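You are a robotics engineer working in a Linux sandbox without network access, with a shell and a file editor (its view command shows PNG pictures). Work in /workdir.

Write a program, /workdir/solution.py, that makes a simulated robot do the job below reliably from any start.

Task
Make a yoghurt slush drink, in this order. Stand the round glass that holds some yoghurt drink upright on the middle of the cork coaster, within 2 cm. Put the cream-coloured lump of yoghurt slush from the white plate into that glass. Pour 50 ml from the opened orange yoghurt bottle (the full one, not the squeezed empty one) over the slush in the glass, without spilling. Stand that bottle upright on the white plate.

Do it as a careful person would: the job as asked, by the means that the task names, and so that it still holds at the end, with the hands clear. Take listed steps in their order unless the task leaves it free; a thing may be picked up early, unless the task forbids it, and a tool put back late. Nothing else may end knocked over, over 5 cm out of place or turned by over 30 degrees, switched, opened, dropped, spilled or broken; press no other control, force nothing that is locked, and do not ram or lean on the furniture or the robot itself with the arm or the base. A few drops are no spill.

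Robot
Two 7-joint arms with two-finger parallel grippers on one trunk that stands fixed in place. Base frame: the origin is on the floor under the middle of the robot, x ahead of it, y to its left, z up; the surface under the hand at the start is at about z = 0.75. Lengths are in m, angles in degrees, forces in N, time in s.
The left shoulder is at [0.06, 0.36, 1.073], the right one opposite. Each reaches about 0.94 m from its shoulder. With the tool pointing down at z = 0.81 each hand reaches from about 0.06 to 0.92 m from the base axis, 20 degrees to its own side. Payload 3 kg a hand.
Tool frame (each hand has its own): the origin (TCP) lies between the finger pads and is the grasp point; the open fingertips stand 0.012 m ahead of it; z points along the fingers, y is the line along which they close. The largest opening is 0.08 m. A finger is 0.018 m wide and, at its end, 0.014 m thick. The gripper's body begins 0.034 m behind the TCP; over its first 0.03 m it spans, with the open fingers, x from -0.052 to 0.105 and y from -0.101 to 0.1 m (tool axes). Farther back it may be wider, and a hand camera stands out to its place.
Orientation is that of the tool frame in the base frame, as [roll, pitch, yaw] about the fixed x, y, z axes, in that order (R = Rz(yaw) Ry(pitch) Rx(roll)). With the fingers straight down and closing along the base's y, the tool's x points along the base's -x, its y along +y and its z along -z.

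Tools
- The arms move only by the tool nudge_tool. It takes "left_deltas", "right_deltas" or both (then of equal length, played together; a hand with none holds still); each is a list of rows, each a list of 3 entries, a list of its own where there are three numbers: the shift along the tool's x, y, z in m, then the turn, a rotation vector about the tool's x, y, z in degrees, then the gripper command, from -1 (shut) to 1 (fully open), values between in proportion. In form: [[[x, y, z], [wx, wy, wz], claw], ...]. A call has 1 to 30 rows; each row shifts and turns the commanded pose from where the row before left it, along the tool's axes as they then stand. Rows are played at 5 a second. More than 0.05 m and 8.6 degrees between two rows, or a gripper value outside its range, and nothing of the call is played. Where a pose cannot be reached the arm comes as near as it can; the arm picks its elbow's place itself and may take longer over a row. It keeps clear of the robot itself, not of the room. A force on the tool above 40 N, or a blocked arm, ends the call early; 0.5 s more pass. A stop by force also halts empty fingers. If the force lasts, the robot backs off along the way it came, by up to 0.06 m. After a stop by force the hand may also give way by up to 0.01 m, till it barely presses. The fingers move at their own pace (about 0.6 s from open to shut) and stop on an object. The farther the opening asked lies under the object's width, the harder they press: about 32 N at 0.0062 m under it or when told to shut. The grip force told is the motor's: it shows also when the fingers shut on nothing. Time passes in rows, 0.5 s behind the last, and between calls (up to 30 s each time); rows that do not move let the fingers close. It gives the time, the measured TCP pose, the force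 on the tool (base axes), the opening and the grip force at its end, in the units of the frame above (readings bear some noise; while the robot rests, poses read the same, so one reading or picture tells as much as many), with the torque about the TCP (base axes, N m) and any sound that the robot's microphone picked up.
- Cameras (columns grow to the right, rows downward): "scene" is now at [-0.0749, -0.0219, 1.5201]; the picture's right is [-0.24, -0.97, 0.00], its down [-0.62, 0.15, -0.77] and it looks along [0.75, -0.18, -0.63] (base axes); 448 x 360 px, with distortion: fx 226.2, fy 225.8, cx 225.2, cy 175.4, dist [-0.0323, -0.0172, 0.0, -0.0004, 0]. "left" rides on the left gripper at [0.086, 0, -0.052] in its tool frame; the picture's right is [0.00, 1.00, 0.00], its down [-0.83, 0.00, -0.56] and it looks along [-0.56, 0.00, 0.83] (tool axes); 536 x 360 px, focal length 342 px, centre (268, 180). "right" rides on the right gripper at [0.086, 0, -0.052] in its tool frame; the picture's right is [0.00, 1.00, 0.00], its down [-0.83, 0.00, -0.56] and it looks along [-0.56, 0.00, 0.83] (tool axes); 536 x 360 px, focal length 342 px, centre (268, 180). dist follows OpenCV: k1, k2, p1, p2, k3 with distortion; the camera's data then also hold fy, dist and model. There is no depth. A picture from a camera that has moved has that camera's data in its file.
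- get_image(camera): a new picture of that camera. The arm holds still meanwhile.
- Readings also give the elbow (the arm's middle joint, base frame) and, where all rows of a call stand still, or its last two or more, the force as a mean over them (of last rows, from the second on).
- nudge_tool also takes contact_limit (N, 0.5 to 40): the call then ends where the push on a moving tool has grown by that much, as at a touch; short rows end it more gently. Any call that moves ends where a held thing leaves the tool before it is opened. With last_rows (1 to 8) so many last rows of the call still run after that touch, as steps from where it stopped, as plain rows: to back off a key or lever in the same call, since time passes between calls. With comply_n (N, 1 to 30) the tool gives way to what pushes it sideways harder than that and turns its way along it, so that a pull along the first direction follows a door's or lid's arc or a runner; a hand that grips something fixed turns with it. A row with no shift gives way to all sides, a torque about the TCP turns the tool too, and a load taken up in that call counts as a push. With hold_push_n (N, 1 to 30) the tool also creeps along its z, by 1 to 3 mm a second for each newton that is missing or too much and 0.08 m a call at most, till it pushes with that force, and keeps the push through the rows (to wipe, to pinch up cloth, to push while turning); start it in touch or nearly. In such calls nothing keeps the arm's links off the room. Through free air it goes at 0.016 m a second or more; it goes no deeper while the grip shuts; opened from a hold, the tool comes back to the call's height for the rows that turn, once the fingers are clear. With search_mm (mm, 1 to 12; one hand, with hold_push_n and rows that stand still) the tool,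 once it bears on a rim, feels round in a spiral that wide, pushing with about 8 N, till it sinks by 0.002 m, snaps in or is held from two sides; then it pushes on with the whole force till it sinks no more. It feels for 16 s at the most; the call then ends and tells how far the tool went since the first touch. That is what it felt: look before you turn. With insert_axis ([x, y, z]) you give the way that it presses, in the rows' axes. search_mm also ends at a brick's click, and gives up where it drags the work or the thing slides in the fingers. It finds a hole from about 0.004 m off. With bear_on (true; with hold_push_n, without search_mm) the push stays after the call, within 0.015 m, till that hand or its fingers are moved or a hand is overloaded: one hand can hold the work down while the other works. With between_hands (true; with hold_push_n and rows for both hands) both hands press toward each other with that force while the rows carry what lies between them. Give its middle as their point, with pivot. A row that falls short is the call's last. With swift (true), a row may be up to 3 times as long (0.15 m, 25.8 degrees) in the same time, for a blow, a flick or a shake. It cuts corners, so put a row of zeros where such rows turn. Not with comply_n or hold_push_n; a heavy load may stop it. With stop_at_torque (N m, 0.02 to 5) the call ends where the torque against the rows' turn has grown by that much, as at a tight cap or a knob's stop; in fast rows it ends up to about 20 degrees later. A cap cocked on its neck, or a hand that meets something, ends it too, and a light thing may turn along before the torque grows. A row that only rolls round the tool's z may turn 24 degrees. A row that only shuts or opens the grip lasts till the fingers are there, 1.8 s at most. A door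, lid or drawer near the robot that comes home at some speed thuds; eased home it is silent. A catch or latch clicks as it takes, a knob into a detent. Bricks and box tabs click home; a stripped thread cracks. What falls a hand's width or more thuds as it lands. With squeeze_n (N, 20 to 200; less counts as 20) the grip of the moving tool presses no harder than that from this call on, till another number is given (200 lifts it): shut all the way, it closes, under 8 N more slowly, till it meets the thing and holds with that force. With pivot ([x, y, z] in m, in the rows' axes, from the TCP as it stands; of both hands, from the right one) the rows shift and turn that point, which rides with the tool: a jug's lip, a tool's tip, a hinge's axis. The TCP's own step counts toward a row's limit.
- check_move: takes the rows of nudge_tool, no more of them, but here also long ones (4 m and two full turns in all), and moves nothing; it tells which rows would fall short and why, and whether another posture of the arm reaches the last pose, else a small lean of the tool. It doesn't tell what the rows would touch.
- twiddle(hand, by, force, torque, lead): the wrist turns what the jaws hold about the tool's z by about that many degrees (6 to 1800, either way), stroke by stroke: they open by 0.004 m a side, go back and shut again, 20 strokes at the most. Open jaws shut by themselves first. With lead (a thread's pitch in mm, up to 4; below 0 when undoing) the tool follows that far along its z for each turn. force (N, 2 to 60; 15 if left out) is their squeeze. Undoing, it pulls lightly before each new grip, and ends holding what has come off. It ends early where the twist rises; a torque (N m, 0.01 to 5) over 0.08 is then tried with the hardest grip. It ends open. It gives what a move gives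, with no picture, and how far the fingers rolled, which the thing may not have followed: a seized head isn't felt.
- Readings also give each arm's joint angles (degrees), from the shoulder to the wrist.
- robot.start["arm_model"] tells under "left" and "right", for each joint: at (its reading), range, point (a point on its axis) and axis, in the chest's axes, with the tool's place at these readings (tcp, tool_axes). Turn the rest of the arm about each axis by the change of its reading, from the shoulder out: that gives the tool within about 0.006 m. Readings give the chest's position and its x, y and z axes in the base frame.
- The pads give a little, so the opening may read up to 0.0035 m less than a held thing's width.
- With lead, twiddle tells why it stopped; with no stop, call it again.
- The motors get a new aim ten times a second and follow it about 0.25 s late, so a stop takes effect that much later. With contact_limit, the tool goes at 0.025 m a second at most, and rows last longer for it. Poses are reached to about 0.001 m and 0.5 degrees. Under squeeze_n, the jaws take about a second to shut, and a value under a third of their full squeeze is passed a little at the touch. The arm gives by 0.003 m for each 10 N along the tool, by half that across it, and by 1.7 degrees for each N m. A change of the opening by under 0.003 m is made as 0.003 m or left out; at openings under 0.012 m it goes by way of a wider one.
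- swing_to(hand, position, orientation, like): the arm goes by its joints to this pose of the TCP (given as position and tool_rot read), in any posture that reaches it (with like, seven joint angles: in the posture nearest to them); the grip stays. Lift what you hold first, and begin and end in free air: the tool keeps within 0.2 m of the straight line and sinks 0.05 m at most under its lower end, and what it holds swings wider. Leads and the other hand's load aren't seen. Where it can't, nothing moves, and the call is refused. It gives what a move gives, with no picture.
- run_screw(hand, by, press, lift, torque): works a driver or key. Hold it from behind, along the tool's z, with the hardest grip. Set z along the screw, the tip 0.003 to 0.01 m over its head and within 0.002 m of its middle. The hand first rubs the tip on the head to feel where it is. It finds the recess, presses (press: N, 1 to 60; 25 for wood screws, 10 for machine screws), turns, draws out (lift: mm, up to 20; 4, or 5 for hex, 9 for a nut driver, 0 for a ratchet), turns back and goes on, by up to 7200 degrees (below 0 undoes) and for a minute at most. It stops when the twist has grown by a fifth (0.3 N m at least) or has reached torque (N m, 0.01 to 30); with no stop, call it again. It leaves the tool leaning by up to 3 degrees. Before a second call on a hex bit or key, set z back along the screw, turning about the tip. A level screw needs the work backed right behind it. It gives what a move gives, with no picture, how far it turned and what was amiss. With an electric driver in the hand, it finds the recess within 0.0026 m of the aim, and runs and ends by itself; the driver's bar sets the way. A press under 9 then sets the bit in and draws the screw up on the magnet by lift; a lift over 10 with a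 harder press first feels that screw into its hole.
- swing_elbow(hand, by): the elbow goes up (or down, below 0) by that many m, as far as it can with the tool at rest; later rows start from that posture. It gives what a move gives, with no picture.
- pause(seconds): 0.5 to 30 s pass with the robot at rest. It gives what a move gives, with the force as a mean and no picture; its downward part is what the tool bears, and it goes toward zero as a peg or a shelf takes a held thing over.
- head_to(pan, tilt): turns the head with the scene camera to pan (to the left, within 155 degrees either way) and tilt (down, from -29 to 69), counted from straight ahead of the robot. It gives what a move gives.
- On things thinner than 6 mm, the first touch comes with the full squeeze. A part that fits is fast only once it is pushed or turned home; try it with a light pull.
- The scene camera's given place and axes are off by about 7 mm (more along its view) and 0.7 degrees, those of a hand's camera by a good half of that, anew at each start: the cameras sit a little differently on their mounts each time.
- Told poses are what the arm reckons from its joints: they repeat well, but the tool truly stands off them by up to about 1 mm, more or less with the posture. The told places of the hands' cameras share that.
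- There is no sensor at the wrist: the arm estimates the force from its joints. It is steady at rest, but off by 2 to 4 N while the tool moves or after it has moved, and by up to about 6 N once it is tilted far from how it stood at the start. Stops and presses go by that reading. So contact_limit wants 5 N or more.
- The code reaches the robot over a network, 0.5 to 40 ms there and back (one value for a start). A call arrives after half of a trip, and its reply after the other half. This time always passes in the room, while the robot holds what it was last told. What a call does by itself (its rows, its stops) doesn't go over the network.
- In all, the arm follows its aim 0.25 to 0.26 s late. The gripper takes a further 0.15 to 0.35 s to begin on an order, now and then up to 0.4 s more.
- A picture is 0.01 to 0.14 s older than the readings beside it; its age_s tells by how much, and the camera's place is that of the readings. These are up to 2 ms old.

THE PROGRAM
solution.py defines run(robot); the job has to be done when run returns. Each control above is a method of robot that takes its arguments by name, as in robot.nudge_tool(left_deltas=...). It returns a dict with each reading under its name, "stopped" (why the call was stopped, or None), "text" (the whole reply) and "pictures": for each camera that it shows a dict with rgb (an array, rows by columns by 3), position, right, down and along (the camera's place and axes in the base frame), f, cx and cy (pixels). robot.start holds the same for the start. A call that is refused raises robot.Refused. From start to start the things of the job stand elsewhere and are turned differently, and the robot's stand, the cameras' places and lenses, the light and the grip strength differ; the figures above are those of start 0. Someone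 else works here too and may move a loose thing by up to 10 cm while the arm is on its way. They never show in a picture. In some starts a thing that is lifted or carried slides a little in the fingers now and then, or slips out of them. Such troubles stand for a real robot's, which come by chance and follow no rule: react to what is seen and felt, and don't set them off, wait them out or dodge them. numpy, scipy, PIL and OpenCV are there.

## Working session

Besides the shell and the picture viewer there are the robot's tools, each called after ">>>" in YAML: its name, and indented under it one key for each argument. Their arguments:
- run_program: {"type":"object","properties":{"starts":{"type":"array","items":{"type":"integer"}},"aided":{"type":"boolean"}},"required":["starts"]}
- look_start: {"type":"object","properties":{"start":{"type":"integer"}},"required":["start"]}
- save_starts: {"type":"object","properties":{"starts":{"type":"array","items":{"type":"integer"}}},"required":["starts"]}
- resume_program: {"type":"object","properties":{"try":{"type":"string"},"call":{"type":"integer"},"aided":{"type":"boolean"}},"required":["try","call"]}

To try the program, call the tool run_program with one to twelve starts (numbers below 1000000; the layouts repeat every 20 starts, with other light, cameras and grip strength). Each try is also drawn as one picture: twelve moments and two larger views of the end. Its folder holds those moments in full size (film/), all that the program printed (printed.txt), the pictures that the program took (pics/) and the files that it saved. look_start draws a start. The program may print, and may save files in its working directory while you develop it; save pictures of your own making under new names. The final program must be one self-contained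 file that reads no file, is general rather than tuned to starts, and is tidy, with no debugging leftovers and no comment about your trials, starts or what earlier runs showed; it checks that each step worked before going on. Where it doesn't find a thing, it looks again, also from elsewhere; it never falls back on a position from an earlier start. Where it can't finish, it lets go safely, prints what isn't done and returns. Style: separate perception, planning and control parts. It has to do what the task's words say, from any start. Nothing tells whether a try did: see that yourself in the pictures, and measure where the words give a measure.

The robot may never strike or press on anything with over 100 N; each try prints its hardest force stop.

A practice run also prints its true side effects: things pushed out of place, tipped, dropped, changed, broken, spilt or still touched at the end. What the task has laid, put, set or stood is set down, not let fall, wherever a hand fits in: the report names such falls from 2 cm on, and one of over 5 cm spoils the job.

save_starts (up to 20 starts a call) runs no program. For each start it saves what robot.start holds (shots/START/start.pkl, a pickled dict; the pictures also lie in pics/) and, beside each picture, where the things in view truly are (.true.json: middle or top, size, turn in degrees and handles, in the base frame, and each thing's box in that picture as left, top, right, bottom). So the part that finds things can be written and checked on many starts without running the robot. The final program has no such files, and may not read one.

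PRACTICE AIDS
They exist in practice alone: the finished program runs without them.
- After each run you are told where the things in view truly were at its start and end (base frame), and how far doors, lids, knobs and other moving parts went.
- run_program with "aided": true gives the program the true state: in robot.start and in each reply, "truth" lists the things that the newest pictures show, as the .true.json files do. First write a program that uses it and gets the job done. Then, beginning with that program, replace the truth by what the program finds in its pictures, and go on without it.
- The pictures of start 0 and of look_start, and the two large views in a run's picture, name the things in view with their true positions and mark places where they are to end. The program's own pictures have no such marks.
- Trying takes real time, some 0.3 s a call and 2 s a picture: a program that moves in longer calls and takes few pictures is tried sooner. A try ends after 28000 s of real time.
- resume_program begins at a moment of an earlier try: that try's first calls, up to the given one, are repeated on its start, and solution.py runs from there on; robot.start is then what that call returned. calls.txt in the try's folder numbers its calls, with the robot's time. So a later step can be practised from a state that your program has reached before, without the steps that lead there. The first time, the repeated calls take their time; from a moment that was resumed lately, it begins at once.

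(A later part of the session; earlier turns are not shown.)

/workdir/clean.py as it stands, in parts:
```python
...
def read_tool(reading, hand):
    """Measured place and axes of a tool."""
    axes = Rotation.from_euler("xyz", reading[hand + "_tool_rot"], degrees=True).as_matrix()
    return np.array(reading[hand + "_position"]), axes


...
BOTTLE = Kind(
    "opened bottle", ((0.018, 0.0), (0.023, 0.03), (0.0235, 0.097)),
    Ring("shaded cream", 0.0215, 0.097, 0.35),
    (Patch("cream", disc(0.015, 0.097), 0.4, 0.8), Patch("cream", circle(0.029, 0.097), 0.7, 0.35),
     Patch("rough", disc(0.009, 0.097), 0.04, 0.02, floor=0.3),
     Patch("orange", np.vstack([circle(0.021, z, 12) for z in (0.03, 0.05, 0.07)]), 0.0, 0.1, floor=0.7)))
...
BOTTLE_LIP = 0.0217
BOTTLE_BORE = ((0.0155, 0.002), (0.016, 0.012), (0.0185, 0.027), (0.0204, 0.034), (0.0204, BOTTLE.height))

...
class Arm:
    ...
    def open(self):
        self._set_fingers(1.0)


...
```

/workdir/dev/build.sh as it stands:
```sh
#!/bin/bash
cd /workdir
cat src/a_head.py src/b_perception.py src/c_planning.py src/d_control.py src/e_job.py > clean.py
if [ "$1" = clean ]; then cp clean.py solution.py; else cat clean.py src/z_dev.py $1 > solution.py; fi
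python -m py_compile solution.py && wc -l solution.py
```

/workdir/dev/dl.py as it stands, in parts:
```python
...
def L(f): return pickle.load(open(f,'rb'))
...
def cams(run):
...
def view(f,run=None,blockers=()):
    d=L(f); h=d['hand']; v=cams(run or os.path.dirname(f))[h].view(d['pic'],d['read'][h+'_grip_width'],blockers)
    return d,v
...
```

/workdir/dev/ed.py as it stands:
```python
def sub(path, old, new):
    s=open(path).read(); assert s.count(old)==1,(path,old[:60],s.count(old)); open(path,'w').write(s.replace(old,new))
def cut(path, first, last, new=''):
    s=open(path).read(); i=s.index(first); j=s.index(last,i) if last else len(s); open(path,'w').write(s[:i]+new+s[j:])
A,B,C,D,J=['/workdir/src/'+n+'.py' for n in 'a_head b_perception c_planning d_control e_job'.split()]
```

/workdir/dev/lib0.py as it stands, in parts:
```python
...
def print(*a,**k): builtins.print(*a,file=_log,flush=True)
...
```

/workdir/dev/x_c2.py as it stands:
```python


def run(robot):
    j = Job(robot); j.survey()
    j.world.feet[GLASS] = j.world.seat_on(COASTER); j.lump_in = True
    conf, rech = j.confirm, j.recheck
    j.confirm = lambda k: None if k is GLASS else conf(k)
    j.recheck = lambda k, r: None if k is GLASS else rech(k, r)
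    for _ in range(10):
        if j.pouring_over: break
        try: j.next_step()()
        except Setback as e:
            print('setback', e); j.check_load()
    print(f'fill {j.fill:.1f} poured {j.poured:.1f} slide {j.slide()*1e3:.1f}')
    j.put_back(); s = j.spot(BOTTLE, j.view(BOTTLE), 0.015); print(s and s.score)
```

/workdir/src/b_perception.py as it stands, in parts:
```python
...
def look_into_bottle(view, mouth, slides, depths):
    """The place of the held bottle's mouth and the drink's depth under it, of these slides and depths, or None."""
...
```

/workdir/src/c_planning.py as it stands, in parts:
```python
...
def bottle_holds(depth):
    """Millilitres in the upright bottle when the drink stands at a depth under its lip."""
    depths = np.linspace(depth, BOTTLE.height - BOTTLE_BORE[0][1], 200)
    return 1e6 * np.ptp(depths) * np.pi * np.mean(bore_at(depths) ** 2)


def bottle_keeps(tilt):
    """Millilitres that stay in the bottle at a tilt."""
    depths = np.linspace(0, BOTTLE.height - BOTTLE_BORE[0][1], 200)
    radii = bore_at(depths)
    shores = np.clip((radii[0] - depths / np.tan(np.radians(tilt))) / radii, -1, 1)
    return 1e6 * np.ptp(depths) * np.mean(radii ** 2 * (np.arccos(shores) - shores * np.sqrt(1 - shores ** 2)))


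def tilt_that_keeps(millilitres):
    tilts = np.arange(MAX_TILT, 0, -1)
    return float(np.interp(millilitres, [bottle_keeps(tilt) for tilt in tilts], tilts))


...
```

>>> run_program:
  starts: [16,33,45,58,62,71]
  aided: true

```text
start 16: the program crashed; ended at 61 s after 39 calls; force stops 0; side effects: none; picture: runs/018_start16/film.png
truly, at the start (base frame, m): round glass middle [0.802, -0.109, 0.796], turned -90.0 degrees; coaster middle [0.633, -0.148, 0.753], turned 30.0 degrees; lump of yoghurt slush middle [0.44, -0.18, 0.777], turned -90.0 degrees; opened yoghurt bottle middle [0.674, 0.394, 0.799], turned -175.0 degrees; side plate middle [0.44, -0.18, 0.76], turned -90.0 degrees; syrup pump middle [0.868, 0.245, 0.959], slid to -0.0 (shut 0.0, open 0.013); green ice cream ball middle [0.581, -0.338, 0.779], turned -50.0 degrees; blue ice cream ball middle [0.563, -0.37, 0.779], turned -10.0 degrees; green ice cream ball middle [0.618, -0.338, 0.779], turned -90.0 degrees; blue ice cream ball middle [0.58, -0.358, 0.767], turned 110.0 degrees; blue ice cream ball middle [0.637, -0.371, 0.779], turned -130.0 degrees; green ice cream ball middle [0.6, -0.345, 0.767], turned 70.0 degrees; small bowl middle [0.6, -0.37, 0.773], turned -90.0 degrees; green ice cream ball middle [0.618, -0.402, 0.779], turned -170.0 degrees; green ice cream ball middle [0.578, -0.383, 0.767], turned 150.0 degrees; green ice cream ball middle [0.6, -0.37, 0.767], turned -90.0 degrees
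truly, at the end (base frame, m): round glass middle [0.802, -0.109, 0.796], turned -90.0 degrees; coaster middle [0.633, -0.148, 0.753], turned 30.0 degrees; lump of yoghurt slush middle [0.44, -0.18, 0.777], turned -90.0 degrees; opened yoghurt bottle middle [0.674, 0.394, 0.799], turned -175.0 degrees; side plate middle [0.44, -0.18, 0.76], turned -90.0 degrees; milk carton middle [0.685, 0.5, 0.866], turned -78.0 degrees; tall glass middle [0.54, 0.4, 0.825], turned -90.0 degrees; paper straw middle [0.55, 0.507, 0.858], turned -14.0 degrees; paper straw middle [0.548, 0.521, 0.858], turned 15.0 degrees; paper straw middle [0.542, 0.532, 0.858], turned 48.0 degrees; frother lid middle [0.86, 0.41, 0.898], turned -90.0 degrees; cold key of the frother middle [0.789, 0.386, 0.772], slid to -0.0 (shut 0.0, open 0.002); mug middle [0.52, 0.295, 0.797], turned 110.0 degrees; hot key of the frother middle [0.789, 0.434, 0.772], slid to -0.0 (shut 0.0, open 0.002); pint glass middle [0.519, 0.511, 0.825], turned -90.0 degrees; paper straw middle [0.495, 0.53, 0.858], turned 145.0 degrees
truly, parts that move: syrup pump slides from 0 (shut) to 13 (open) mm: -0 at the start, -0 to -0 on the way, -0 at the end; blender drive turns from 0 (shut) to 180 (open) degrees: -0 at the start, -0 to -0 on the way, -0 at the end; cold key of the frother slides from 0 (shut) to 2 (open) mm: -0 at the start, -0 to -0 on the way, -0 at the end; hot key of the frother slides from 0 (shut) to 2 (open) mm: -0 at the start, -0 to -0 on the way, -0 at the end
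Traceback (most recent call last):
  File "solution.py", line 1416, in run
    try: j.next_step()()
         ~~~~~~~~~~~~~^^
  File "solution.py", line 1015, in <lambda>
    return lambda: self.pick(BOTTLE, pouring + [self.standing(BOTTLE, PLATE)])
                   ~~~~~~~~~^^^^^^^^^^^^^^^^^^^^^^^^^^^^^^^^^^^^^^^^^^^^^^^^^^
  File "solution.py", line 1208, in pick
    heading, pitch = self.set_out([Stage(leg, kind, None, grip.pitches)] + later_stages)
                     ~~~~~~~~~~~~^^^^^^^^^^^^^^^^^^^^^^^^^^^^^^^^^^^^^^^^^^^^^^^^^^^^^^^
  File "solution.py", line 1165, in set_out
    raise Failure(f"no clear way was found to work with the {stages[0].target.name}")
<run_path>.Failure: no clear way was found to work with the opened bottle

start 33: the program crashed; ended at 59 s after 39 calls; force stops 0; side effects: none; picture: runs/018_start33/film.png
truly, at the start (base frame, m): round glass middle [0.802, -0.109, 0.796], turned -90.0 degrees; coaster middle [0.557, 0.023, 0.753], turned 174.0 degrees; lump of yoghurt slush middle [0.44, -0.18, 0.777], turned -90.0 degrees; opened yoghurt bottle middle [0.695, 0.401, 0.799], turned -83.0 degrees; side plate middle [0.44, -0.18, 0.76], turned -90.0 degrees; lid middle [0.685, 0.5, 0.981], turned -78.0 degrees; syrup pump middle [0.868, 0.245, 0.959], slid to -0.0 (shut 0.0, open 0.013); green ice cream ball middle [0.581, -0.338, 0.779], turned -50.0 degrees; blue ice cream ball middle [0.563, -0.37, 0.779], turned -10.0 degrees; green ice cream ball middle [0.618, -0.338, 0.779], turned -90.0 degrees; blue ice cream ball middle [0.637, -0.371, 0.779], turned -130.0 degrees; blue ice cream ball middle [0.58, -0.358, 0.767], turned 110.0 degrees; green ice cream ball middle [0.6, -0.345, 0.767],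 turned 70.0 degrees; small bowl middle [0.6, -0.37, 0.773], turned -90.0 degrees; green ice cream ball middle [0.618, -0.402, 0.779], turned -170.0 degrees; green ice cream ball middle [0.6, -0.37, 0.767], turned -90.0 degrees
truly, at the end (base frame, m): round glass middle [0.802, -0.109, 0.796], turned -90.0 degrees; coaster middle [0.557, 0.023, 0.753], turned 174.0 degrees; lump of yoghurt slush middle [0.44, -0.18, 0.777], turned -90.0 degrees; opened yoghurt bottle middle [0.695, 0.401, 0.799], turned -83.0 degrees; side plate middle [0.44, -0.18, 0.76], turned -90.0 degrees; milk carton middle [0.685, 0.5, 0.866], turned -78.0 degrees; frother lid middle [0.86, 0.41, 0.898], turned -90.0 degrees; tall glass middle [0.54, 0.4, 0.825], turned -90.0 degrees; paper straw middle [0.55, 0.507, 0.858], turned -14.0 degrees; paper straw middle [0.522, 0.481, 0.858], turned -84.0 degrees; cold key of the frother middle [0.789, 0.386, 0.772], slid to -0.0 (shut 0.0, open 0.002); paper straw middle [0.548, 0.521, 0.858], turned 15.0 degrees; hot key of the frother middle [0.789, 0.434, 0.772], slid to -0.0 (shut 0.0, open 0.002); paper straw middle [0.542, 0.532, 0.858], turned 48.0 degrees; frother jug middle [0.86, 0.389, 0.834], turned -90.0 degrees; pint glass middle [0.519, 0.511, 0.825], turned -90.0 degrees
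truly, parts that move: syrup pump slides from 0 (shut) to 13 (open) mm: -0 at the start, -0 to -0 on the way, -0 at the end; cold key of the frother slides from 0 (shut) to 2 (open) mm: -0 at the start, -0 to -0 on the way, -0 at the end; hot key of the frother slides from 0 (shut) to 2 (open) mm: -0 at the start, -0 to -0 on the way, -0 at the end
Traceback (most recent call last):
  File "solution.py", line 1416, in run
    try: j.next_step()()
         ~~~~~~~~~~~~~^^
  File "solution.py", line 1015, in <lambda>
    return lambda: self.pick(BOTTLE, pouring + [self.standing(BOTTLE, PLATE)])
                   ~~~~~~~~~^^^^^^^^^^^^^^^^^^^^^^^^^^^^^^^^^^^^^^^^^^^^^^^^^^
  File "solution.py", line 1208, in pick
    heading, pitch = self.set_out([Stage(leg, kind, None, grip.pitches)] + later_stages)
                     ~~~~~~~~~~~~^^^^^^^^^^^^^^^^^^^^^^^^^^^^^^^^^^^^^^^^^^^^^^^^^^^^^^^
  File "solution.py", line 1165, in set_out
    raise Failure(f"no clear way was found to work with the {stages[0].target.name}")
<run_path>.Failure: no clear way was found to work with the opened bottle

start 45: the program crashed; ended at 61 s after 39 calls; force stops 0; side effects: none; picture: runs/018_start45/film.png
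truly, at the start (base frame, m): round glass middle [0.802, -0.059, 0.796], turned -90.0 degrees; coaster middle [0.658, -0.002, 0.753], turned 41.0 degrees; lump of yoghurt slush middle [0.44, -0.13, 0.777], turned -90.0 degrees; opened yoghurt bottle middle [0.703, 0.109, 0.799], turned -171.0 degrees; side plate middle [0.44, -0.13, 0.76], turned -90.0 degrees; syrup pump middle [0.868, 0.295, 0.959], slid to -0.0 (shut 0.0, open 0.013); mug middle [0.52, 0.345, 0.797], turned 110.0 degrees; foil lid of the white yoghurt bottle middle [0.829, 0.06, 0.846]; crumpled foil lid middle [0.701, 0.182, 0.753], turned -38.0 degrees; vanilla syrup bottle middle [0.885, 0.295, 0.838], turned -90.0 degrees; frother lid middle [0.86, 0.46, 0.898], turned -90.0 degrees; tall glass middle [0.54, 0.45, 0.825], turned -90.0 degrees; green ice cream ball middle [0.618, -0.288, 0.779], turned -90.0 degrees; blue ice cream ball middle [0.637, -0.321, 0.779], turned -130.0 degrees; white yoghurt bottle middle [0.826, 0.059, 0.799], turned 110.0 degrees; green ice cream ball middle [0.618, -0.352, 0.779], turned -170.0 degrees
truly, at the end (base frame, m): round glass middle [0.802, -0.059, 0.796], turned -90.0 degrees; coaster middle [0.658, -0.002, 0.753], turned 41.0 degrees; lump of yoghurt slush middle [0.44, -0.13, 0.777], turned -90.0 degrees; opened yoghurt bottle middle [0.703, 0.109, 0.799], turned -171.0 degrees; side plate middle [0.44, -0.13, 0.76], turned -90.0 degrees; foil lid of the white yoghurt bottle middle [0.829, 0.06, 0.846]; white yoghurt bottle middle [0.826, 0.059, 0.799], turned 110.0 degrees; foil lid of the dark blue yoghurt bottle middle [0.859, 0.002, 0.846]; foil lid of the frosted yoghurt bottle middle [0.889, 0.049, 0.846]; dark blue yoghurt bottle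 middle [0.856, 0.002, 0.799], turned 99.0 degrees; frosted yoghurt bottle middle [0.886, 0.048, 0.799], turned 100.0 degrees; vanilla syrup bottle middle [0.885, 0.295, 0.838], turned -90.0 degrees; mug middle [0.52, 0.345, 0.797], turned 110.0 degrees; tall glass middle [0.54, 0.45, 0.825], turned -90.0 degrees; frother lid middle [0.86, 0.46, 0.898], turned -90.0 degrees; frother jug middle [0.86, 0.439, 0.834], turned -90.0 degrees
truly, parts that move: syrup pump slides from 0 (shut) to 13 (open) mm: -0 at the start, -0 to -0 on the way, -0 at the end; blender drive turns from 0 (shut) to 180 (open) degrees: -0 at the start, -0 to -0 on the way, -0 at the end; cold key of the frother slides from 0 (shut) to 2 (open) mm: -0 at the start, -0 to -0 on the way, -0 at the end
Traceback (most recent call last):
  File "solution.py", line 1416, in run
    try: j.next_step()()
         ~~~~~~~~~~~~~^^
  File "solution.py", line 1015, in <lambda>
    return lambda: self.pick(BOTTLE, pouring + [self.standing(BOTTLE, PLATE)])
                   ~~~~~~~~~^^^^^^^^^^^^^^^^^^^^^^^^^^^^^^^^^^^^^^^^^^^^^^^^^^
  File "solution.py", line 1208, in pick
    heading, pitch = self.set_out([Stage(leg, kind, None, grip.pitches)] + later_stages)
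                     ~~~~~~~~~~~~^^^^^^^^^^^^^^^^^^^^^^^^^^^^^^^^^^^^^^^^^^^^^^^^^^^^^^^
  File "solution.py", line 1165, in set_out
    raise Failure(f"no clear way was found to work with the {stages[0].target.name}")
<run_path>.Failure: no clear way was found to work with the opened bottle

start 58: the program crashed; ended at 62 s after 39 calls; force stops 0; side effects: none; picture: runs/018_start58/film.png
truly, at the start (base frame, m): round glass middle [0.802, -0.009, 0.796], turned -90.0 degrees; coaster middle [0.296, 0.117, 0.753], turned 84.0 degrees; lump of yoghurt slush middle [0.44, -0.08, 0.777], turned -90.0 degrees; opened yoghurt bottle middle [0.519, 0.135, 0.799], turned -91.0 degrees; side plate middle [0.44, -0.08, 0.76], turned -90.0 degrees; green ice cream ball middle [0.581, -0.238, 0.779], turned -50.0 degrees; syrup pump middle [0.868, 0.345, 0.959], slid to -0.0 (shut 0.0, open 0.013); green ice cream ball middle [0.618, -0.238, 0.779], turned -90.0 degrees; blue ice cream ball middle [0.563, -0.27, 0.779], turned -10.0 degrees; blue ice cream ball middle [0.637, -0.271, 0.779], turned -130.0 degrees; lid middle [0.685, 0.6, 0.981], turned -78.0 degrees; green ice cream ball middle [0.6, -0.245, 0.767], turned 70.0 degrees; blue ice cream ball middle [0.58, -0.258, 0.767], turned 110.0 degrees; small bowl middle [0.6, -0.27, 0.773], turned -90.0 degrees; green ice cream ball middle [0.618, -0.302, 0.779], turned -170.0 degrees; green ice cream ball middle [0.621, -0.258, 0.767], turned 30.0 degrees
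truly, at the end (base frame, m): round glass middle [0.802, -0.009, 0.796], turned -90.0 degrees; coaster middle [0.296, 0.117, 0.753], turned 84.0 degrees; lump of yoghurt slush middle [0.44, -0.08, 0.777], turned -90.0 degrees; opened yoghurt bottle middle [0.519, 0.135, 0.799], turned -91.0 degrees; side plate middle [0.44, -0.08, 0.76], turned -90.0 degrees; crumpled foil lid middle [0.701, 0.232, 0.753], turned -38.0 degrees; mug middle [0.52, 0.395, 0.797], turned 110.0 degrees; foil lid of the white yoghurt bottle middle [0.829, 0.11, 0.846]; white yoghurt bottle middle [0.826, 0.109, 0.799], turned 110.0 degrees; foil lid of the dark blue yoghurt bottle middle [0.859, 0.052, 0.846]; dark blue yoghurt bottle middle [0.856, 0.052, 0.799], turned 99.0 degrees; foil lid of the frosted yoghurt bottle middle [0.889, 0.099, 0.846]; lid middle [0.685, 0.6, 0.981], turned -78.0 degrees; paper straw middle [0.542, 0.632, 0.858], turned 48.0 degrees; paper straw middle [0.548, 0.621, 0.858], turned 15.0 degrees; green ice cream ball middle [0.618, -0.238, 0.779], turned -90.0 degrees
truly, parts that move: syrup pump slides from 0 (shut) to 13 (open) mm: -0 at the start, -0 to -0 on the way, -0 at the end
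Traceback (most recent call last):
  File "solution.py", line 1416, in run
    try: j.next_step()()
         ~~~~~~~~~~~~~^^
  File "solution.py", line 1015, in <lambda>
    return lambda: self.pick(BOTTLE, pouring + [self.standing(BOTTLE, PLATE)])
                   ~~~~~~~~~^^^^^^^^^^^^^^^^^^^^^^^^^^^^^^^^^^^^^^^^^^^^^^^^^^
  File "solution.py", line 1208, in pick
    heading, pitch = self.set_out([Stage(leg, kind, None, grip.pitches)] + later_stages)
                     ~~~~~~~~~~~~^^^^^^^^^^^^^^^^^^^^^^^^^^^^^^^^^^^^^^^^^^^^^^^^^^^^^^^
  File "solution.py", line 1165, in set_out
    raise Failure(f"no clear way was found to work with the {stages[0].target.name}")
<run_path>.Failure: no clear way was found to work with the opened bottle

start 62: the program crashed; ended at 60 s after 39 calls; force stops 0; side effects: none; picture: runs/018_start62/film.png
truly, at the start (base frame, m): round glass middle [0.802, -0.159, 0.796], turned -90.0 degrees; coaster middle [0.565, 0.09, 0.753], turned -61.0 degrees; lump of yoghurt slush middle [0.44, -0.23, 0.777], turned -90.0 degrees; opened yoghurt bottle middle [0.706, -0.084, 0.799], turned 86.0 degrees; side plate middle [0.44, -0.23, 0.76], turned -90.0 degrees; mug middle [0.52, 0.245, 0.797], turned 110.0 degrees; green ice cream ball middle [0.581, -0.388, 0.779], turned -50.0 degrees; blue ice cream ball middle [0.563, -0.42, 0.779], turned -10.0 degrees; green ice cream ball middle [0.618, -0.388, 0.779], turned -90.0 degrees; blue ice cream ball middle [0.58, -0.408, 0.767], turned 110.0 degrees; green ice cream ball middle [0.6, -0.395, 0.767], turned 70.0 degrees; small bowl middle [0.6, -0.42, 0.773], turned -90.0 degrees; tall glass middle [0.54, 0.35, 0.825], turned -90.0 degrees; green ice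 cream ball middle [0.578, -0.433, 0.767], turned 150.0 degrees; green ice cream ball middle [0.6, -0.42, 0.767], turned -90.0 degrees; blue ice cream ball middle [0.637, -0.421, 0.779], turned -130.0 degrees
truly, at the end (base frame, m): round glass middle [0.802, -0.159, 0.796], turned -90.0 degrees; coaster middle [0.565, 0.09, 0.753], turned -61.0 degrees; lump of yoghurt slush middle [0.44, -0.23, 0.777], turned -90.0 degrees; opened yoghurt bottle middle [0.706, -0.084, 0.799], turned 86.0 degrees; side plate middle [0.44, -0.23, 0.76], turned -90.0 degrees; foil lid of the white yoghurt bottle middle [0.829, -0.04, 0.846]; foil lid of the dark blue yoghurt bottle middle [0.859, -0.098, 0.846]; white yoghurt bottle middle [0.826, -0.041, 0.799], turned 110.0 degrees; dark blue yoghurt bottle middle [0.856, -0.098, 0.799], turned 99.0 degrees; foil lid of the frosted yoghurt bottle middle [0.889, -0.051, 0.846]; frosted yoghurt bottle middle [0.886, -0.051, 0.799], turned 100.0 degrees; crumpled foil lid middle [0.701, 0.082, 0.753], turned -38.0 degrees; syrup pump middle [0.868, 0.195, 0.959], slid to -0.0 (shut 0.0, open 0.013); small bowl middle [0.6, -0.42, 0.773], turned -90.0 degrees; vanilla syrup bottle middle [0.885, 0.195, 0.838], turned -90.0 degrees; paper straw middle [0.495, 0.48, 0.858], turned 145.0 degrees
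truly, parts that move: syrup pump slides from 0 (shut) to 13 (open) mm: -0 at the start, -0 to -0 on the way, -0 at the end
Traceback (most recent call last):
  File "solution.py", line 1416, in run
    try: j.next_step()()
         ~~~~~~~~~~~~~^^
  File "solution.py", line 1015, in <lambda>
    return lambda: self.pick(BOTTLE, pouring + [self.standing(BOTTLE, PLATE)])
                   ~~~~~~~~~^^^^^^^^^^^^^^^^^^^^^^^^^^^^^^^^^^^^^^^^^^^^^^^^^^
  File "solution.py", line 1208, in pick
    heading, pitch = self.set_out([Stage(leg, kind, None, grip.pitches)] + later_stages)
                     ~~~~~~~~~~~~^^^^^^^^^^^^^^^^^^^^^^^^^^^^^^^^^^^^^^^^^^^^^^^^^^^^^^^
  File "solution.py", line 1165, in set_out
    raise Failure(f"no clear way was found to work with the {stages[0].target.name}")
<run_path>.Failure: no clear way was found to work with the opened bottle

start 71: the program crashed; ended at 59 s after 39 calls; force stops 0; side effects: none; picture: runs/018_start71/film.png
truly, at the start (base frame, m): round glass middle [0.802, -0.109, 0.796], turned -90.0 degrees; coaster middle [0.366, 0.032, 0.753], turned 139.0 degrees; lump of yoghurt slush middle [0.44, -0.18, 0.777], turned -90.0 degrees; opened yoghurt bottle middle [0.677, 0.316, 0.799], turned -89.0 degrees; side plate middle [0.44, -0.18, 0.76], turned -90.0 degrees; lid middle [0.685, 0.5, 0.981], turned -78.0 degrees; syrup pump middle [0.868, 0.245, 0.959], slid to -0.0 (shut 0.0, open 0.013); green ice cream ball middle [0.581, -0.338, 0.779], turned -50.0 degrees; green ice cream ball middle [0.618, -0.338, 0.779], turned -90.0 degrees; blue ice cream ball middle [0.563, -0.37, 0.779], turned -10.0 degrees; blue ice cream ball middle [0.637, -0.371, 0.779], turned -130.0 degrees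; green ice cream ball middle [0.618, -0.402, 0.779], turned -170.0 degrees; small bowl middle [0.6, -0.37, 0.773], turned -90.0 degrees; blue ice cream ball middle [0.58, -0.358, 0.767], turned 110.0 degrees; green ice cream ball middle [0.6, -0.345, 0.767], turned 70.0 degrees; green ice cream ball middle [0.6, -0.37, 0.767], turned -90.0 degrees
truly, at the end (base frame, m): round glass middle [0.802, -0.109, 0.796], turned -90.0 degrees; coaster middle [0.366, 0.032, 0.753], turned 139.0 degrees; lump of yoghurt slush middle [0.44, -0.18, 0.777], turned -90.0 degrees; opened yoghurt bottle middle [0.677, 0.316, 0.799], turned -89.0 degrees; side plate middle [0.44, -0.18, 0.76], turned -90.0 degrees; tall glass middle [0.54, 0.4, 0.825], turned -90.0 degrees; mug middle [0.52, 0.295, 0.797], turned 110.0 degrees; milk carton middle [0.685, 0.5, 0.866], turned -78.0 degrees; paper straw middle [0.535, 0.485, 0.858], turned -50.0 degrees; paper straw middle [0.523, 0.481, 0.858], turned -84.0 degrees; syrup pump middle [0.868, 0.245, 0.959], slid to -0.0 (shut 0.0, open 0.013); cold key of the frother middle [0.789, 0.386, 0.772], slid to -0.0 (shut 0.0, open 0.002); frother lid middle [0.86, 0.41, 0.898], turned -90.0 degrees; paper straw middle [0.55, 0.507, 0.858], turned -14.0 degrees; paper straw middle [0.548, 0.521, 0.858], turned 15.0 degrees; hot key of the frother middle [0.789, 0.434, 0.772], slid to -0.0 (shut 0.0, open 0.002)
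truly, parts that move: syrup pump slides from 0 (shut) to 13 (open) mm: -0 at the start, -0 to -0 on the way, -0 at the end; cold key of the frother slides from 0 (shut) to 2 (open) mm: -0 at the start, -0 to -0 on the way, -0 at the end; hot key of the frother slides from 0 (shut) to 2 (open) mm: -0 at the start, -0 to -0 on the way, -0 at the end
Traceback (most recent call last):
  File "solution.py", line 1416, in run
    try: j.next_step()()
         ~~~~~~~~~~~~~^^
  File "solution.py", line 1015, in <lambda>
    return lambda: self.pick(BOTTLE, pouring + [self.standing(BOTTLE, PLATE)])
                   ~~~~~~~~~^^^^^^^^^^^^^^^^^^^^^^^^^^^^^^^^^^^^^^^^^^^^^^^^^^
  File "solution.py", line 1208, in pick
    heading, pitch = self.set_out([Stage(leg, kind, None, grip.pitches)] + later_stages)
                     ~~~~~~~~~~~~^^^^^^^^^^^^^^^^^^^^^^^^^^^^^^^^^^^^^^^^^^^^^^^^^^^^^^^
  File "solution.py", line 1165, in set_out
    raise Failure(f"no clear way was found to work with the {stages[0].target.name}")
<run_path>.Failure: no clear way was found to work with the opened bottle
```

```bash
cd /workdir && sed -i 's/j.lump_in = True$/j.lump_in = True; del j.world.feet[LUMP]/' dev/x_c2.py && dev/build.sh dev/x_c2.py; grep -h MEAS runs/018_*/log.txt
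```

```text
1420 solution.py
MEASURE p16 gauge 7.1 fill 103.2 tilt 66.4
MEASURE p16 gauge 7.7 fill 102.4 tilt 66.7
MEASURE p16 gauge 7.1 fill 103.2 tilt 66.4
MEASURE p16 gauge 7.7 fill 102.4 tilt 66.7
MEASURE p16 gauge 7.3 fill 102.9 tilt 66.5
MEASURE p16 gauge 7.1 fill 103.2 tilt 66.4
```

>>> run_program:
  starts: [16,45]
  aided: true

```text
start 16: the program ran to its end; ended at 133 s after 73 calls; force stops 0; side effects: spilled 50 ml or g; something was spilt; picture: runs/019_start16/film.png
truly, at the start (base frame, m): round glass middle [0.802, -0.109, 0.796], turned -90.0 degrees; coaster middle [0.633, -0.148, 0.753], turned 30.0 degrees; lump of yoghurt slush middle [0.44, -0.18, 0.777], turned -90.0 degrees; opened yoghurt bottle middle [0.674, 0.394, 0.799], turned -175.0 degrees; side plate middle [0.44, -0.18, 0.76], turned -90.0 degrees; syrup pump middle [0.868, 0.245, 0.959], slid to -0.0 (shut 0.0, open 0.013); green ice cream ball middle [0.581, -0.338, 0.779], turned -50.0 degrees; blue ice cream ball middle [0.563, -0.37, 0.779], turned -10.0 degrees; green ice cream ball middle [0.618, -0.338, 0.779], turned -90.0 degrees; blue ice cream ball middle [0.58, -0.358, 0.767], turned 110.0 degrees; blue ice cream ball middle [0.637, -0.371, 0.779], turned -130.0 degrees; green ice cream ball middle [0.6, -0.345, 0.767], turned 70.0 degrees; small bowl middle [0.6, -0.37, 0.773], turned -90.0 degrees; green ice cream ball middle [0.618, -0.402, 0.779], turned -170.0 degrees; green ice cream ball middle [0.578, -0.383, 0.767], turned 150.0 degrees; green ice cream ball middle [0.6, -0.37, 0.767], turned -90.0 degrees
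truly, at the end (base frame, m): round glass middle [0.802, -0.109, 0.796], turned -90.0 degrees; coaster middle [0.633, -0.148, 0.753], turned 30.0 degrees; lump of yoghurt slush middle [0.44, -0.18, 0.777], turned -90.0 degrees; opened yoghurt bottle middle [0.672, 0.394, 0.799], turned -176.0 degrees; side plate middle [0.44, -0.18, 0.76], turned -90.0 degrees; frother lid middle [0.86, 0.41, 0.898], turned -90.0 degrees; milk carton middle [0.685, 0.5, 0.866], turned -78.0 degrees; cold key of the frother middle [0.789, 0.386, 0.772], slid to -0.0 (shut 0.0, open 0.002); frother jug middle [0.86, 0.389, 0.834], turned -90.0 degrees; tall glass middle [0.54, 0.4, 0.825], turned -90.0 degrees; vanilla syrup bottle middle [0.885, 0.245, 0.838], turned -90.0 degrees; mug middle [0.52, 0.295, 0.797], turned 110.0 degrees; hot key of the frother middle [0.789, 0.434, 0.772], slid to -0.0 (shut 0.0, open 0.002); paper straw middle [0.55, 0.507, 0.858], turned -14.0 degrees; milk frother middle [0.845, 0.41, 0.768], turned -90.0 degrees; paper straw middle [0.548, 0.521, 0.858], turned 15.0 degrees
truly, parts that move: syrup pump slides from 0 (shut) to 13 (open) mm: -0 at the start, -0 to -0 on the way, -0 at the end; blender drive turns from 0 (shut) to 180 (open) degrees: -0 at the start, -0 to -0 on the way, -0 at the end; cold key of the frother slides from 0 (shut) to 2 (open) mm: -0 at the start, -0 to -0 on the way, -0 at the end; hot key of the frother slides from 0 (shut) to 2 (open) mm: -0 at the start, -0 to -0 on the way, -0 at the end
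fill 103.4 poured 57.5 slide 1.0
0.9522292150391473

start 45: the program ran to its end; ended at 126 s after 68 calls; force stops 0; side effects: spilled 51 ml or g; something was spilt; picture: runs/019_start45/film.png
truly, at the start (base frame, m): round glass middle [0.802, -0.059, 0.796], turned -90.0 degrees; coaster middle [0.658, -0.002, 0.753], turned 41.0 degrees; lump of yoghurt slush middle [0.44, -0.13, 0.777], turned -90.0 degrees; opened yoghurt bottle middle [0.703, 0.109, 0.799], turned -171.0 degrees; side plate middle [0.44, -0.13, 0.76], turned -90.0 degrees; syrup pump middle [0.868, 0.295, 0.959], slid to -0.0 (shut 0.0, open 0.013); mug middle [0.52, 0.345, 0.797], turned 110.0 degrees; foil lid of the white yoghurt bottle middle [0.829, 0.06, 0.846]; crumpled foil lid middle [0.701, 0.182, 0.753], turned -38.0 degrees; vanilla syrup bottle middle [0.885, 0.295, 0.838], turned -90.0 degrees; frother lid middle [0.86, 0.46, 0.898], turned -90.0 degrees; tall glass middle [0.54, 0.45, 0.825], turned -90.0 degrees; green ice cream ball middle [0.618, -0.288, 0.779], turned -90.0 degrees; blue ice cream ball middle [0.637, -0.321, 0.779], turned -130.0 degrees; white yoghurt bottle middle [0.826, 0.059, 0.799], turned 110.0 degrees; green ice cream ball middle [0.618, -0.352, 0.779], turned -170.0 degrees
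truly, at the end (base frame, m): round glass middle [0.802, -0.059, 0.796], turned -90.0 degrees; coaster middle [0.658, -0.002, 0.753], turned 41.0 degrees; lump of yoghurt slush middle [0.44, -0.13, 0.777], turned -90.0 degrees; opened yoghurt bottle middle [0.704, 0.107, 0.799], turned -156.0 degrees; side plate middle [0.44, -0.13, 0.76], turned -90.0 degrees; crumpled foil lid middle [0.701, 0.182, 0.753], turned -38.0 degrees; syrup pump middle [0.868, 0.295, 0.959], slid to -0.0 (shut 0.0, open 0.013); mug middle [0.52, 0.345, 0.797], turned 110.0 degrees; foil lid of the white yoghurt bottle middle [0.829, 0.06, 0.846]; white yoghurt bottle middle [0.826, 0.059, 0.799], turned 110.0 degrees; vanilla syrup bottle middle [0.885, 0.295, 0.838], turned -90.0 degrees; foil lid of the frosted yoghurt bottle middle [0.889, 0.049, 0.846]; tall glass middle [0.54, 0.45, 0.825], turned -90.0 degrees; foil lid of the dark blue yoghurt bottle middle [0.859, 0.002, 0.846]; frosted yoghurt bottle middle [0.886, 0.048, 0.799], turned 100.0 degrees; dark blue yoghurt bottle middle [0.856, 0.002, 0.799], turned 99.0 degrees
truly, parts that move: syrup pump slides from 0 (shut) to 13 (open) mm: -0 at the start, -0 to -0 on the way, -0 at the end; blender drive turns from 0 (shut) to 180 (open) degrees: -0 at the start, -0 to -0 on the way, -0 at the end; cold key of the frother slides from 0 (shut) to 2 (open) mm: -0 at the start, -0 to -0 on the way, -0 at the end
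fill 103.2 poured 61.4 slide 2.0
1.0
```

```bash
cd /workdir && grep -hv "^    t" runs/019_*/log.txt | cut -c1-170 | grep -v world; cat > dev/g6.py <<'E'
from dl import *
S.BOTTLE_BORE=((0.0155,0.002),(0.017,0.012),(0.0203,0.028),(0.019,0.045),(0.0204,0.061),(0.0204,0.097))
f=S.bottle_holds(0.007)
print(f,[(t,round(f-S.bottle_keeps(t),1)) for t in (63,66.4,69,76,79)], S.tilt_that_keeps(f-50))
for run,a,b,ml,d0 in [(f'runs/017_start{s}',a,b,ml,0.007) for s,ml,a,b in ((1,42,23,26),(4,42,23,26),(6,43,23,26),(9,43,27,30),(12,44,23,26),(18,41,23,26),(27,43,23,26))]+[('runs/019_start16',0,0,50,0.007),('runs/019_start45',0,0,51,0.007)]:
    if not a: a,b=[int(l.split()[1][1:]) for l in open(run+'/log.txt') if 'seen' in l]
    out=[]
    for n in (a,b):
        d=L(f'{run}/p{n}.pkl'); v=cams(run)[d['hand']].view(d['pic'],None); place,axes=S.read_tool(d['read'],d['hand'])
        if n==a: m,dep=S.look_into_bottle(v,place+0.019*S.UP,np.arange(-0.004,0.04,0.001),[d0]); m=m-place
        else: m2,dep=S.look_into_bottle(v,place+m,[0],np.arange(d0,0.085,0.001))
    print(run,ml,round(S.bottle_holds(d0)-S.bottle_holds(dep),1),dep,m*1e3)
E
python dev/g6.py
```

```text
  plans left n=8 0.0s 0.15
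  plans right n=0 0.0s []
  plans left n=8 0.0s 0.15
PLAN left (0.15, [[210.0, 107.0]], 'z', array([1.2  , 0.943, 0.943])) 22:44:02
MEASURE p16 gauge 6.9 fill 103.4 tilt 66.3
  plans left n=54 0.7s 2.31
  plans right n=0 0.0s []
  plans left n=54 0.6s 2.31
PLAN left (2.31, [[105.0, 46.0], [15.0, 46.0], [-45.0, 46.0]], 'z', array([0.97 , 0.981, 0.981])) 22:44:09
  p17 spot opened bottle 0.015 (0.95, array([0.672, 0.393, 0.75 ]), array([-2. , -1.2]))
  p18 spot opened bottle 0.012 (0.78, array([0.673, 0.392, 0.75 ]), array([-1.3, -1.5]))
  plans left n=22 0.2s 1.3
PLAN left (1.3, [[30.0, 46.0], [-45.0, 46.0]], 'z', array([0.868, 0.954, 0.954])) 22:44:33
MEASURE p19 seen True depth 6.9 poured 0.0 slide 1.0 mouth [-0.335 -0.868  1.065] 1.1s
MEASURE p20 seen True depth 50.9 poured 57.5 slide 1.0 mouth [-2.136 -0.573 -0.644] 0.6s
  plans left n=2 0.0s 1.13
PLAN left (1.13, [[105.0, 46.0]], 'z', array([0.97 , 0.97 , 0.893])) 22:46:08
  p21 spot opened bottle 0.015 (0.95, array([0.67 , 0.393, 0.75 ]), array([-1.9, -0.9]))
  plans left n=21 0.0s 0.16
  plans right n=12 0.0s 0.2
  plans left n=21 0.0s 0.16
PLAN left (0.16, [[150.0, 107.0]], 'z', array([1.2  , 0.943, 0.943])) 22:44:06
MEASURE p16 gauge 7.1 fill 103.2 tilt 66.4
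  plans left n=90 2.4s 1.17
  plans right n=90 1.0s 1.27
  plans left n=90 2.3s 1.17
PLAN left (1.17, [[285.0, 38.0], [240.0, 38.0], [210.0, 38.0]], 'z', array([0.943, 0.967, 0.967])) 22:44:21
  p17 spot opened bottle 0.015 (1.0, array([0.703, 0.108, 0.75 ]), array([ 0.4, -0.9]))
  p18 spot opened bottle 0.012 (0.78, array([0.703, 0.108, 0.75 ]), array([-0.2, -1.2]))
  plans left n=32 0.2s 0.86
PLAN left (0.86, [[240.0, 38.0], [210.0, 38.0]], 'z', array([0.868, 0.954, 0.954])) 22:44:47
MEASURE p19 seen True depth 7.1 poured 0.0 slide 2.0 mouth [-0.208 -0.151  2.989] 1.1s
MEASURE p20 seen True depth 54.1 poured 61.4 slide 2.0 mouth [-0.897 -0.079  2.112] 0.6s
  plans left n=5 0.0s 0.24
PLAN left (0.24, [[300.0, 38.0]], 'z', array([0.906, 0.893, 0.893])) 22:46:04
  p21 spot opened bottle 0.015 (1.0, array([0.704, 0.107, 0.75 ]), array([0.3, 0.1]))
103.82441578641003 [(63, np.float64(41.9)), (66.4, np.float64(49.6)), (69, np.float64(56.4)), (76, np.float64(77.0)), (79, np.float64(85.4))] 66.56379637225498
runs/017_start1 42 44.3 0.041 [ 0.5 -0.  20. ]
runs/017_start4 42 40.5 0.038 [ 3.5 -1.  16. ]
runs/017_start6 43 41.7 0.039 [-2.  2. 16.]
runs/017_start9 43 43.0 0.04 [ 0.   1.5 17. ]
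runs/017_start12 44 43.0 0.04 [-0.5  1.5 20. ]
runs/017_start18 41 41.7 0.039 [-1.5  0.5 19. ]
runs/017_start27 43 41.7 0.039 [ 1.   1.5 19. ]
runs/019_start16 50 49.2 0.045 [ 0.  1. 18.]
runs/019_start45 51 50.4 0.046 [-1. -2. 17.]
```

```bash
cd /workdir && python - <<'E'
import sys; sys.path.insert(0,'dev')
from ed import *
sub(A,'((0.0155, 0.002), (0.016, 0.012), (0.0185, 0.027), (0.0204, 0.034), (0.0204, BOTTLE.height))','((0.0155, 0.002), (0.017, 0.012), (0.0203, 0.028), (0.019, 0.045), (0.0204, 0.061), (0.0204, 0.097))')
E
dev/build.sh
```

```text
1405 solution.py
```

>>> run_program:
  starts: [33,36,26,29]
  aided: true

```text
start 33: the program ran to its end; ended at 208 s after 124 calls; force stops 0; side effects: none; picture: runs/020_start33/film.png
truly, at the start (base frame, m): round glass middle [0.802, -0.109, 0.796], turned -90.0 degrees; coaster middle [0.557, 0.023, 0.753], turned 174.0 degrees; lump of yoghurt slush middle [0.44, -0.18, 0.777], turned -90.0 degrees; opened yoghurt bottle middle [0.695, 0.401, 0.799], turned -83.0 degrees; side plate middle [0.44, -0.18, 0.76], turned -90.0 degrees; lid middle [0.685, 0.5, 0.981], turned -78.0 degrees; syrup pump middle [0.868, 0.245, 0.959], slid to -0.0 (shut 0.0, open 0.013); green ice cream ball middle [0.581, -0.338, 0.779], turned -50.0 degrees; blue ice cream ball middle [0.563, -0.37, 0.779], turned -10.0 degrees; green ice cream ball middle [0.618, -0.338, 0.779], turned -90.0 degrees; blue ice cream ball middle [0.637, -0.371, 0.779], turned -130.0 degrees; blue ice cream ball middle [0.58, -0.358, 0.767], turned 110.0 degrees; green ice cream ball middle [0.6, -0.345, 0.767], turned 70.0 degrees; small bowl middle [0.6, -0.37, 0.773], turned -90.0 degrees; green ice cream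 ball middle [0.618, -0.402, 0.779], turned -170.0 degrees; green ice cream ball middle [0.6, -0.37, 0.767], turned -90.0 degrees
truly, at the end (base frame, m): round glass middle [0.564, 0.026, 0.802], turned -76.0 degrees; coaster middle [0.557, 0.023, 0.753], turned 174.0 degrees; opened yoghurt bottle middle [0.439, -0.181, 0.805], turned 142.0 degrees; side plate middle [0.44, -0.18, 0.76], turned -90.0 degrees; paper straw middle [0.495, 0.53, 0.858], turned 145.0 degrees; paper straw middle [0.522, 0.481, 0.858], turned -84.0 degrees; paper straw middle [0.542, 0.532, 0.858], turned 48.0 degrees; paper straw middle [0.548, 0.521, 0.858], turned 15.0 degrees; paper straw middle [0.55, 0.507, 0.858], turned -14.0 degrees; lid middle [0.685, 0.5, 0.981], turned -78.0 degrees; pint glass middle [0.519, 0.511, 0.825], turned -90.0 degrees
truly, parts that move: syrup pump slides from 0 (shut) to 13 (open) mm: -0 at the start, -0 to -0 on the way, -0 at the end; cold key of the frother slides from 0 (shut) to 2 (open) mm: -0 at the start, -0 to -0 on the way, -0 at the end; hot key of the frother slides from 0 (shut) to 2 (open) mm: -0 at the start, -0 to -0 on the way, -0 at the end
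Done; 54 ml were poured.

start 36: the program ran to its end; ended at 132 s after 86 calls; force stops 0; side effects: none; picture: runs/020_start36/film.png
truly, at the start (base frame, m): round glass middle [0.802, -0.109, 0.796], turned -90.0 degrees; coaster middle [0.633, -0.148, 0.753], turned 30.0 degrees; lump of yoghurt slush middle [0.44, -0.18, 0.777], turned -90.0 degrees; opened yoghurt bottle middle [0.674, 0.394, 0.799], turned -175.0 degrees; side plate middle [0.44, -0.18, 0.76], turned -90.0 degrees; mug middle [0.52, 0.295, 0.797], turned 110.0 degrees; crumpled foil lid middle [0.701, 0.132, 0.753], turned -38.0 degrees; green ice cream ball middle [0.581, -0.338, 0.779], turned -50.0 degrees; blue ice cream ball middle [0.563, -0.37, 0.779], turned -10.0 degrees; tall glass middle [0.54, 0.4, 0.825], turned -90.0 degrees; green ice cream ball middle [0.618, -0.338, 0.779], turned -90.0 degrees; blue ice cream ball middle [0.58, -0.358, 0.767], turned 110.0 degrees; small bowl middle [0.6, -0.37, 0.773], turned -90.0 degrees; blue ice cream ball middle [0.637, -0.371, 0.779], turned -130.0 degrees; green ice cream ball middle [0.6, -0.345, 0.767], turned 70.0 degrees; green ice cream ball middle [0.618, -0.402, 0.779], turned -170.0 degrees
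truly, at the end (base frame, m): round glass middle [0.627, -0.155, 0.802], turned -105.0 degrees; coaster middle [0.633, -0.148, 0.753], turned 30.0 degrees; opened yoghurt bottle middle [0.674, 0.394, 0.799], turned -175.0 degrees; side plate middle [0.44, -0.18, 0.76], turned -90.0 degrees; paper straw middle [0.495, 0.53, 0.858], turned 145.0 degrees; paper straw middle [0.542, 0.532, 0.858], turned 48.0 degrees; paper straw middle [0.548, 0.521, 0.858], turned 15.0 degrees; paper straw middle [0.55, 0.507, 0.858], turned -14.0 degrees; lid middle [0.685, 0.5, 0.981], turned -78.0 degrees; pint glass middle [0.519, 0.511, 0.825], turned -90.0 degrees
truly, parts that move: syrup pump slides from 0 (shut) to 13 (open) mm: -0 at the start, -0 to -0 on the way, -0 at the end; blender drive turns from 0 (shut) to 180 (open) degrees: -0 at the start, -0 to -0 on the way, -0 at the end; cold key of the frother slides from 0 (shut) to 2 (open) mm: -0 at the start, -0 to -0 on the way, -0 at the end; hot key of the frother slides from 0 (shut) to 2 (open) mm: -0 at the start, -0 to -0 on the way, -0 at the end
Stopped: no clear way was found to work with the opened bottle.
Not done: pour 50 ml (0 ml were measured); stand the bottle on the plate.

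start 26: the program ran to its end; ended at 210 s after 122 calls; force stops 0; side effects: slush does not stay where it was left; picture: runs/020_start26/film.png
truly, at the start (base frame, m): round glass middle [0.802, -0.109, 0.796], turned -90.0 degrees; coaster middle [0.368, 0.17, 0.753], turned -121.0 degrees; lump of yoghurt slush middle [0.44, -0.18, 0.777], turned -90.0 degrees; opened yoghurt bottle middle [0.779, 0.166, 0.799], turned 56.0 degrees; side plate middle [0.44, -0.18, 0.76], turned -90.0 degrees; mug middle [0.52, 0.295, 0.797], turned 110.0 degrees; syrup pump middle [0.868, 0.245, 0.959], slid to -0.0 (shut 0.0, open 0.013); blue ice cream ball middle [0.563, -0.37, 0.779], turned -10.0 degrees; green ice cream ball middle [0.581, -0.338, 0.779], turned -50.0 degrees; lid middle [0.685, 0.5, 0.981], turned -78.0 degrees; green ice cream ball middle [0.618, -0.338, 0.779], turned -90.0 degrees; green ice cream ball middle [0.618, -0.402, 0.779], turned -170.0 degrees; blue ice cream ball middle [0.637, -0.371, 0.779], turned -130.0 degrees; small bowl middle [0.6, -0.37, 0.773], turned -90.0 degrees; green ice cream ball middle [0.578, -0.383, 0.767], turned 150.0 degrees; blue ice cream ball middle [0.58, -0.358, 0.767], turned 110.0 degrees
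truly, at the end (base frame, m): round glass middle [0.373, 0.164, 0.802], turned -41.0 degrees; coaster middle [0.368, 0.17, 0.753], turned -121.0 degrees; opened yoghurt bottle middle [0.438, -0.18, 0.805], turned -119.0 degrees; side plate middle [0.44, -0.18, 0.76], turned -90.0 degrees; paper straw middle [0.542, 0.532, 0.858], turned 48.0 degrees; paper straw middle [0.548, 0.521, 0.858], turned 15.0 degrees; paper straw middle [0.55, 0.507, 0.858], turned -14.0 degrees; lid middle [0.685, 0.5, 0.981], turned -78.0 degrees; pint glass middle [0.519, 0.511, 0.825], turned -90.0 degrees
truly, parts that move: syrup pump slides from 0 (shut) to 13 (open) mm: -0 at the start, -0 to -0 on the way, -0 at the end; blender drive turns from 0 (shut) to 180 (open) degrees: -0 at the start, -0 to -0 on the way, -0 at the end; cold key of the frother slides from 0 (shut) to 2 (open) mm: -0 at the start, -0 to -0 on the way, -0 at the end
Done; 52 ml were poured.

start 29: the program ran to its end; ended at 200 s after 125 calls; force stops 0; side effects: none; picture: runs/020_start29/film.png
truly, at the start (base frame, m): round glass middle [0.802, -0.059, 0.796], turned -90.0 degrees; coaster middle [0.473, 0.099, 0.753], turned -56.0 degrees; lump of yoghurt slush middle [0.44, -0.13, 0.777], turned -90.0 degrees; opened yoghurt bottle middle [0.661, 0.357, 0.799], turned 57.0 degrees; side plate middle [0.44, -0.13, 0.76], turned -90.0 degrees; green ice cream ball middle [0.581, -0.288, 0.779], turned -50.0 degrees; blue ice cream ball middle [0.563, -0.32, 0.779], turned -10.0 degrees; syrup pump middle [0.868, 0.295, 0.959], slid to -0.0 (shut 0.0, open 0.013); green ice cream ball middle [0.618, -0.288, 0.779], turned -90.0 degrees; blue ice cream ball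 middle [0.58, -0.308, 0.767], turned 110.0 degrees; small bowl middle [0.6, -0.32, 0.773], turned -90.0 degrees; green ice cream ball middle [0.578, -0.333, 0.767], turned 150.0 degrees; green ice cream ball middle [0.6, -0.295, 0.767], turned 70.0 degrees; green ice cream ball middle [0.618, -0.352, 0.779], turned -170.0 degrees; blue ice cream ball middle [0.637, -0.321, 0.779], turned -130.0 degrees; green ice cream ball middle [0.6, -0.32, 0.767], turned -90.0 degrees
truly, at the end (base frame, m): round glass middle [0.471, 0.099, 0.802], turned -56.0 degrees; coaster middle [0.473, 0.099, 0.753], turned -56.0 degrees; opened yoghurt bottle middle [0.437, -0.131, 0.805], turned -153.0 degrees; side plate middle [0.44, -0.13, 0.76], turned -90.0 degrees; paper straw middle [0.495, 0.58, 0.858], turned 145.0 degrees; paper straw middle [0.542, 0.582, 0.858], turned 48.0 degrees; paper straw middle [0.548, 0.571, 0.858], turned 15.0 degrees; paper straw middle [0.55, 0.557, 0.858], turned -14.0 degrees; lid middle [0.685, 0.55, 0.981], turned -78.0 degrees; pint glass middle [0.52, 0.561, 0.825], turned -90.0 degrees; tall glass middle [0.54, 0.45, 0.825], turned -90.0 degrees
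truly, parts that move: syrup pump slides from 0 (shut) to 13 (open) mm: -0 at the start, -0 to -0 on the way, -0 at the end; cold key of the frother slides from 0 (shut) to 2 (open) mm: -0 at the start, -0 to -0 on the way, -0 at the end; hot key of the frother slides from 0 (shut) to 2 (open) mm: -0 at the start, -0 to -0 on the way, -0 at the end
Trying again: the lump of slush was not seen in its place from close by.
Done; 48 ml were poured.
```

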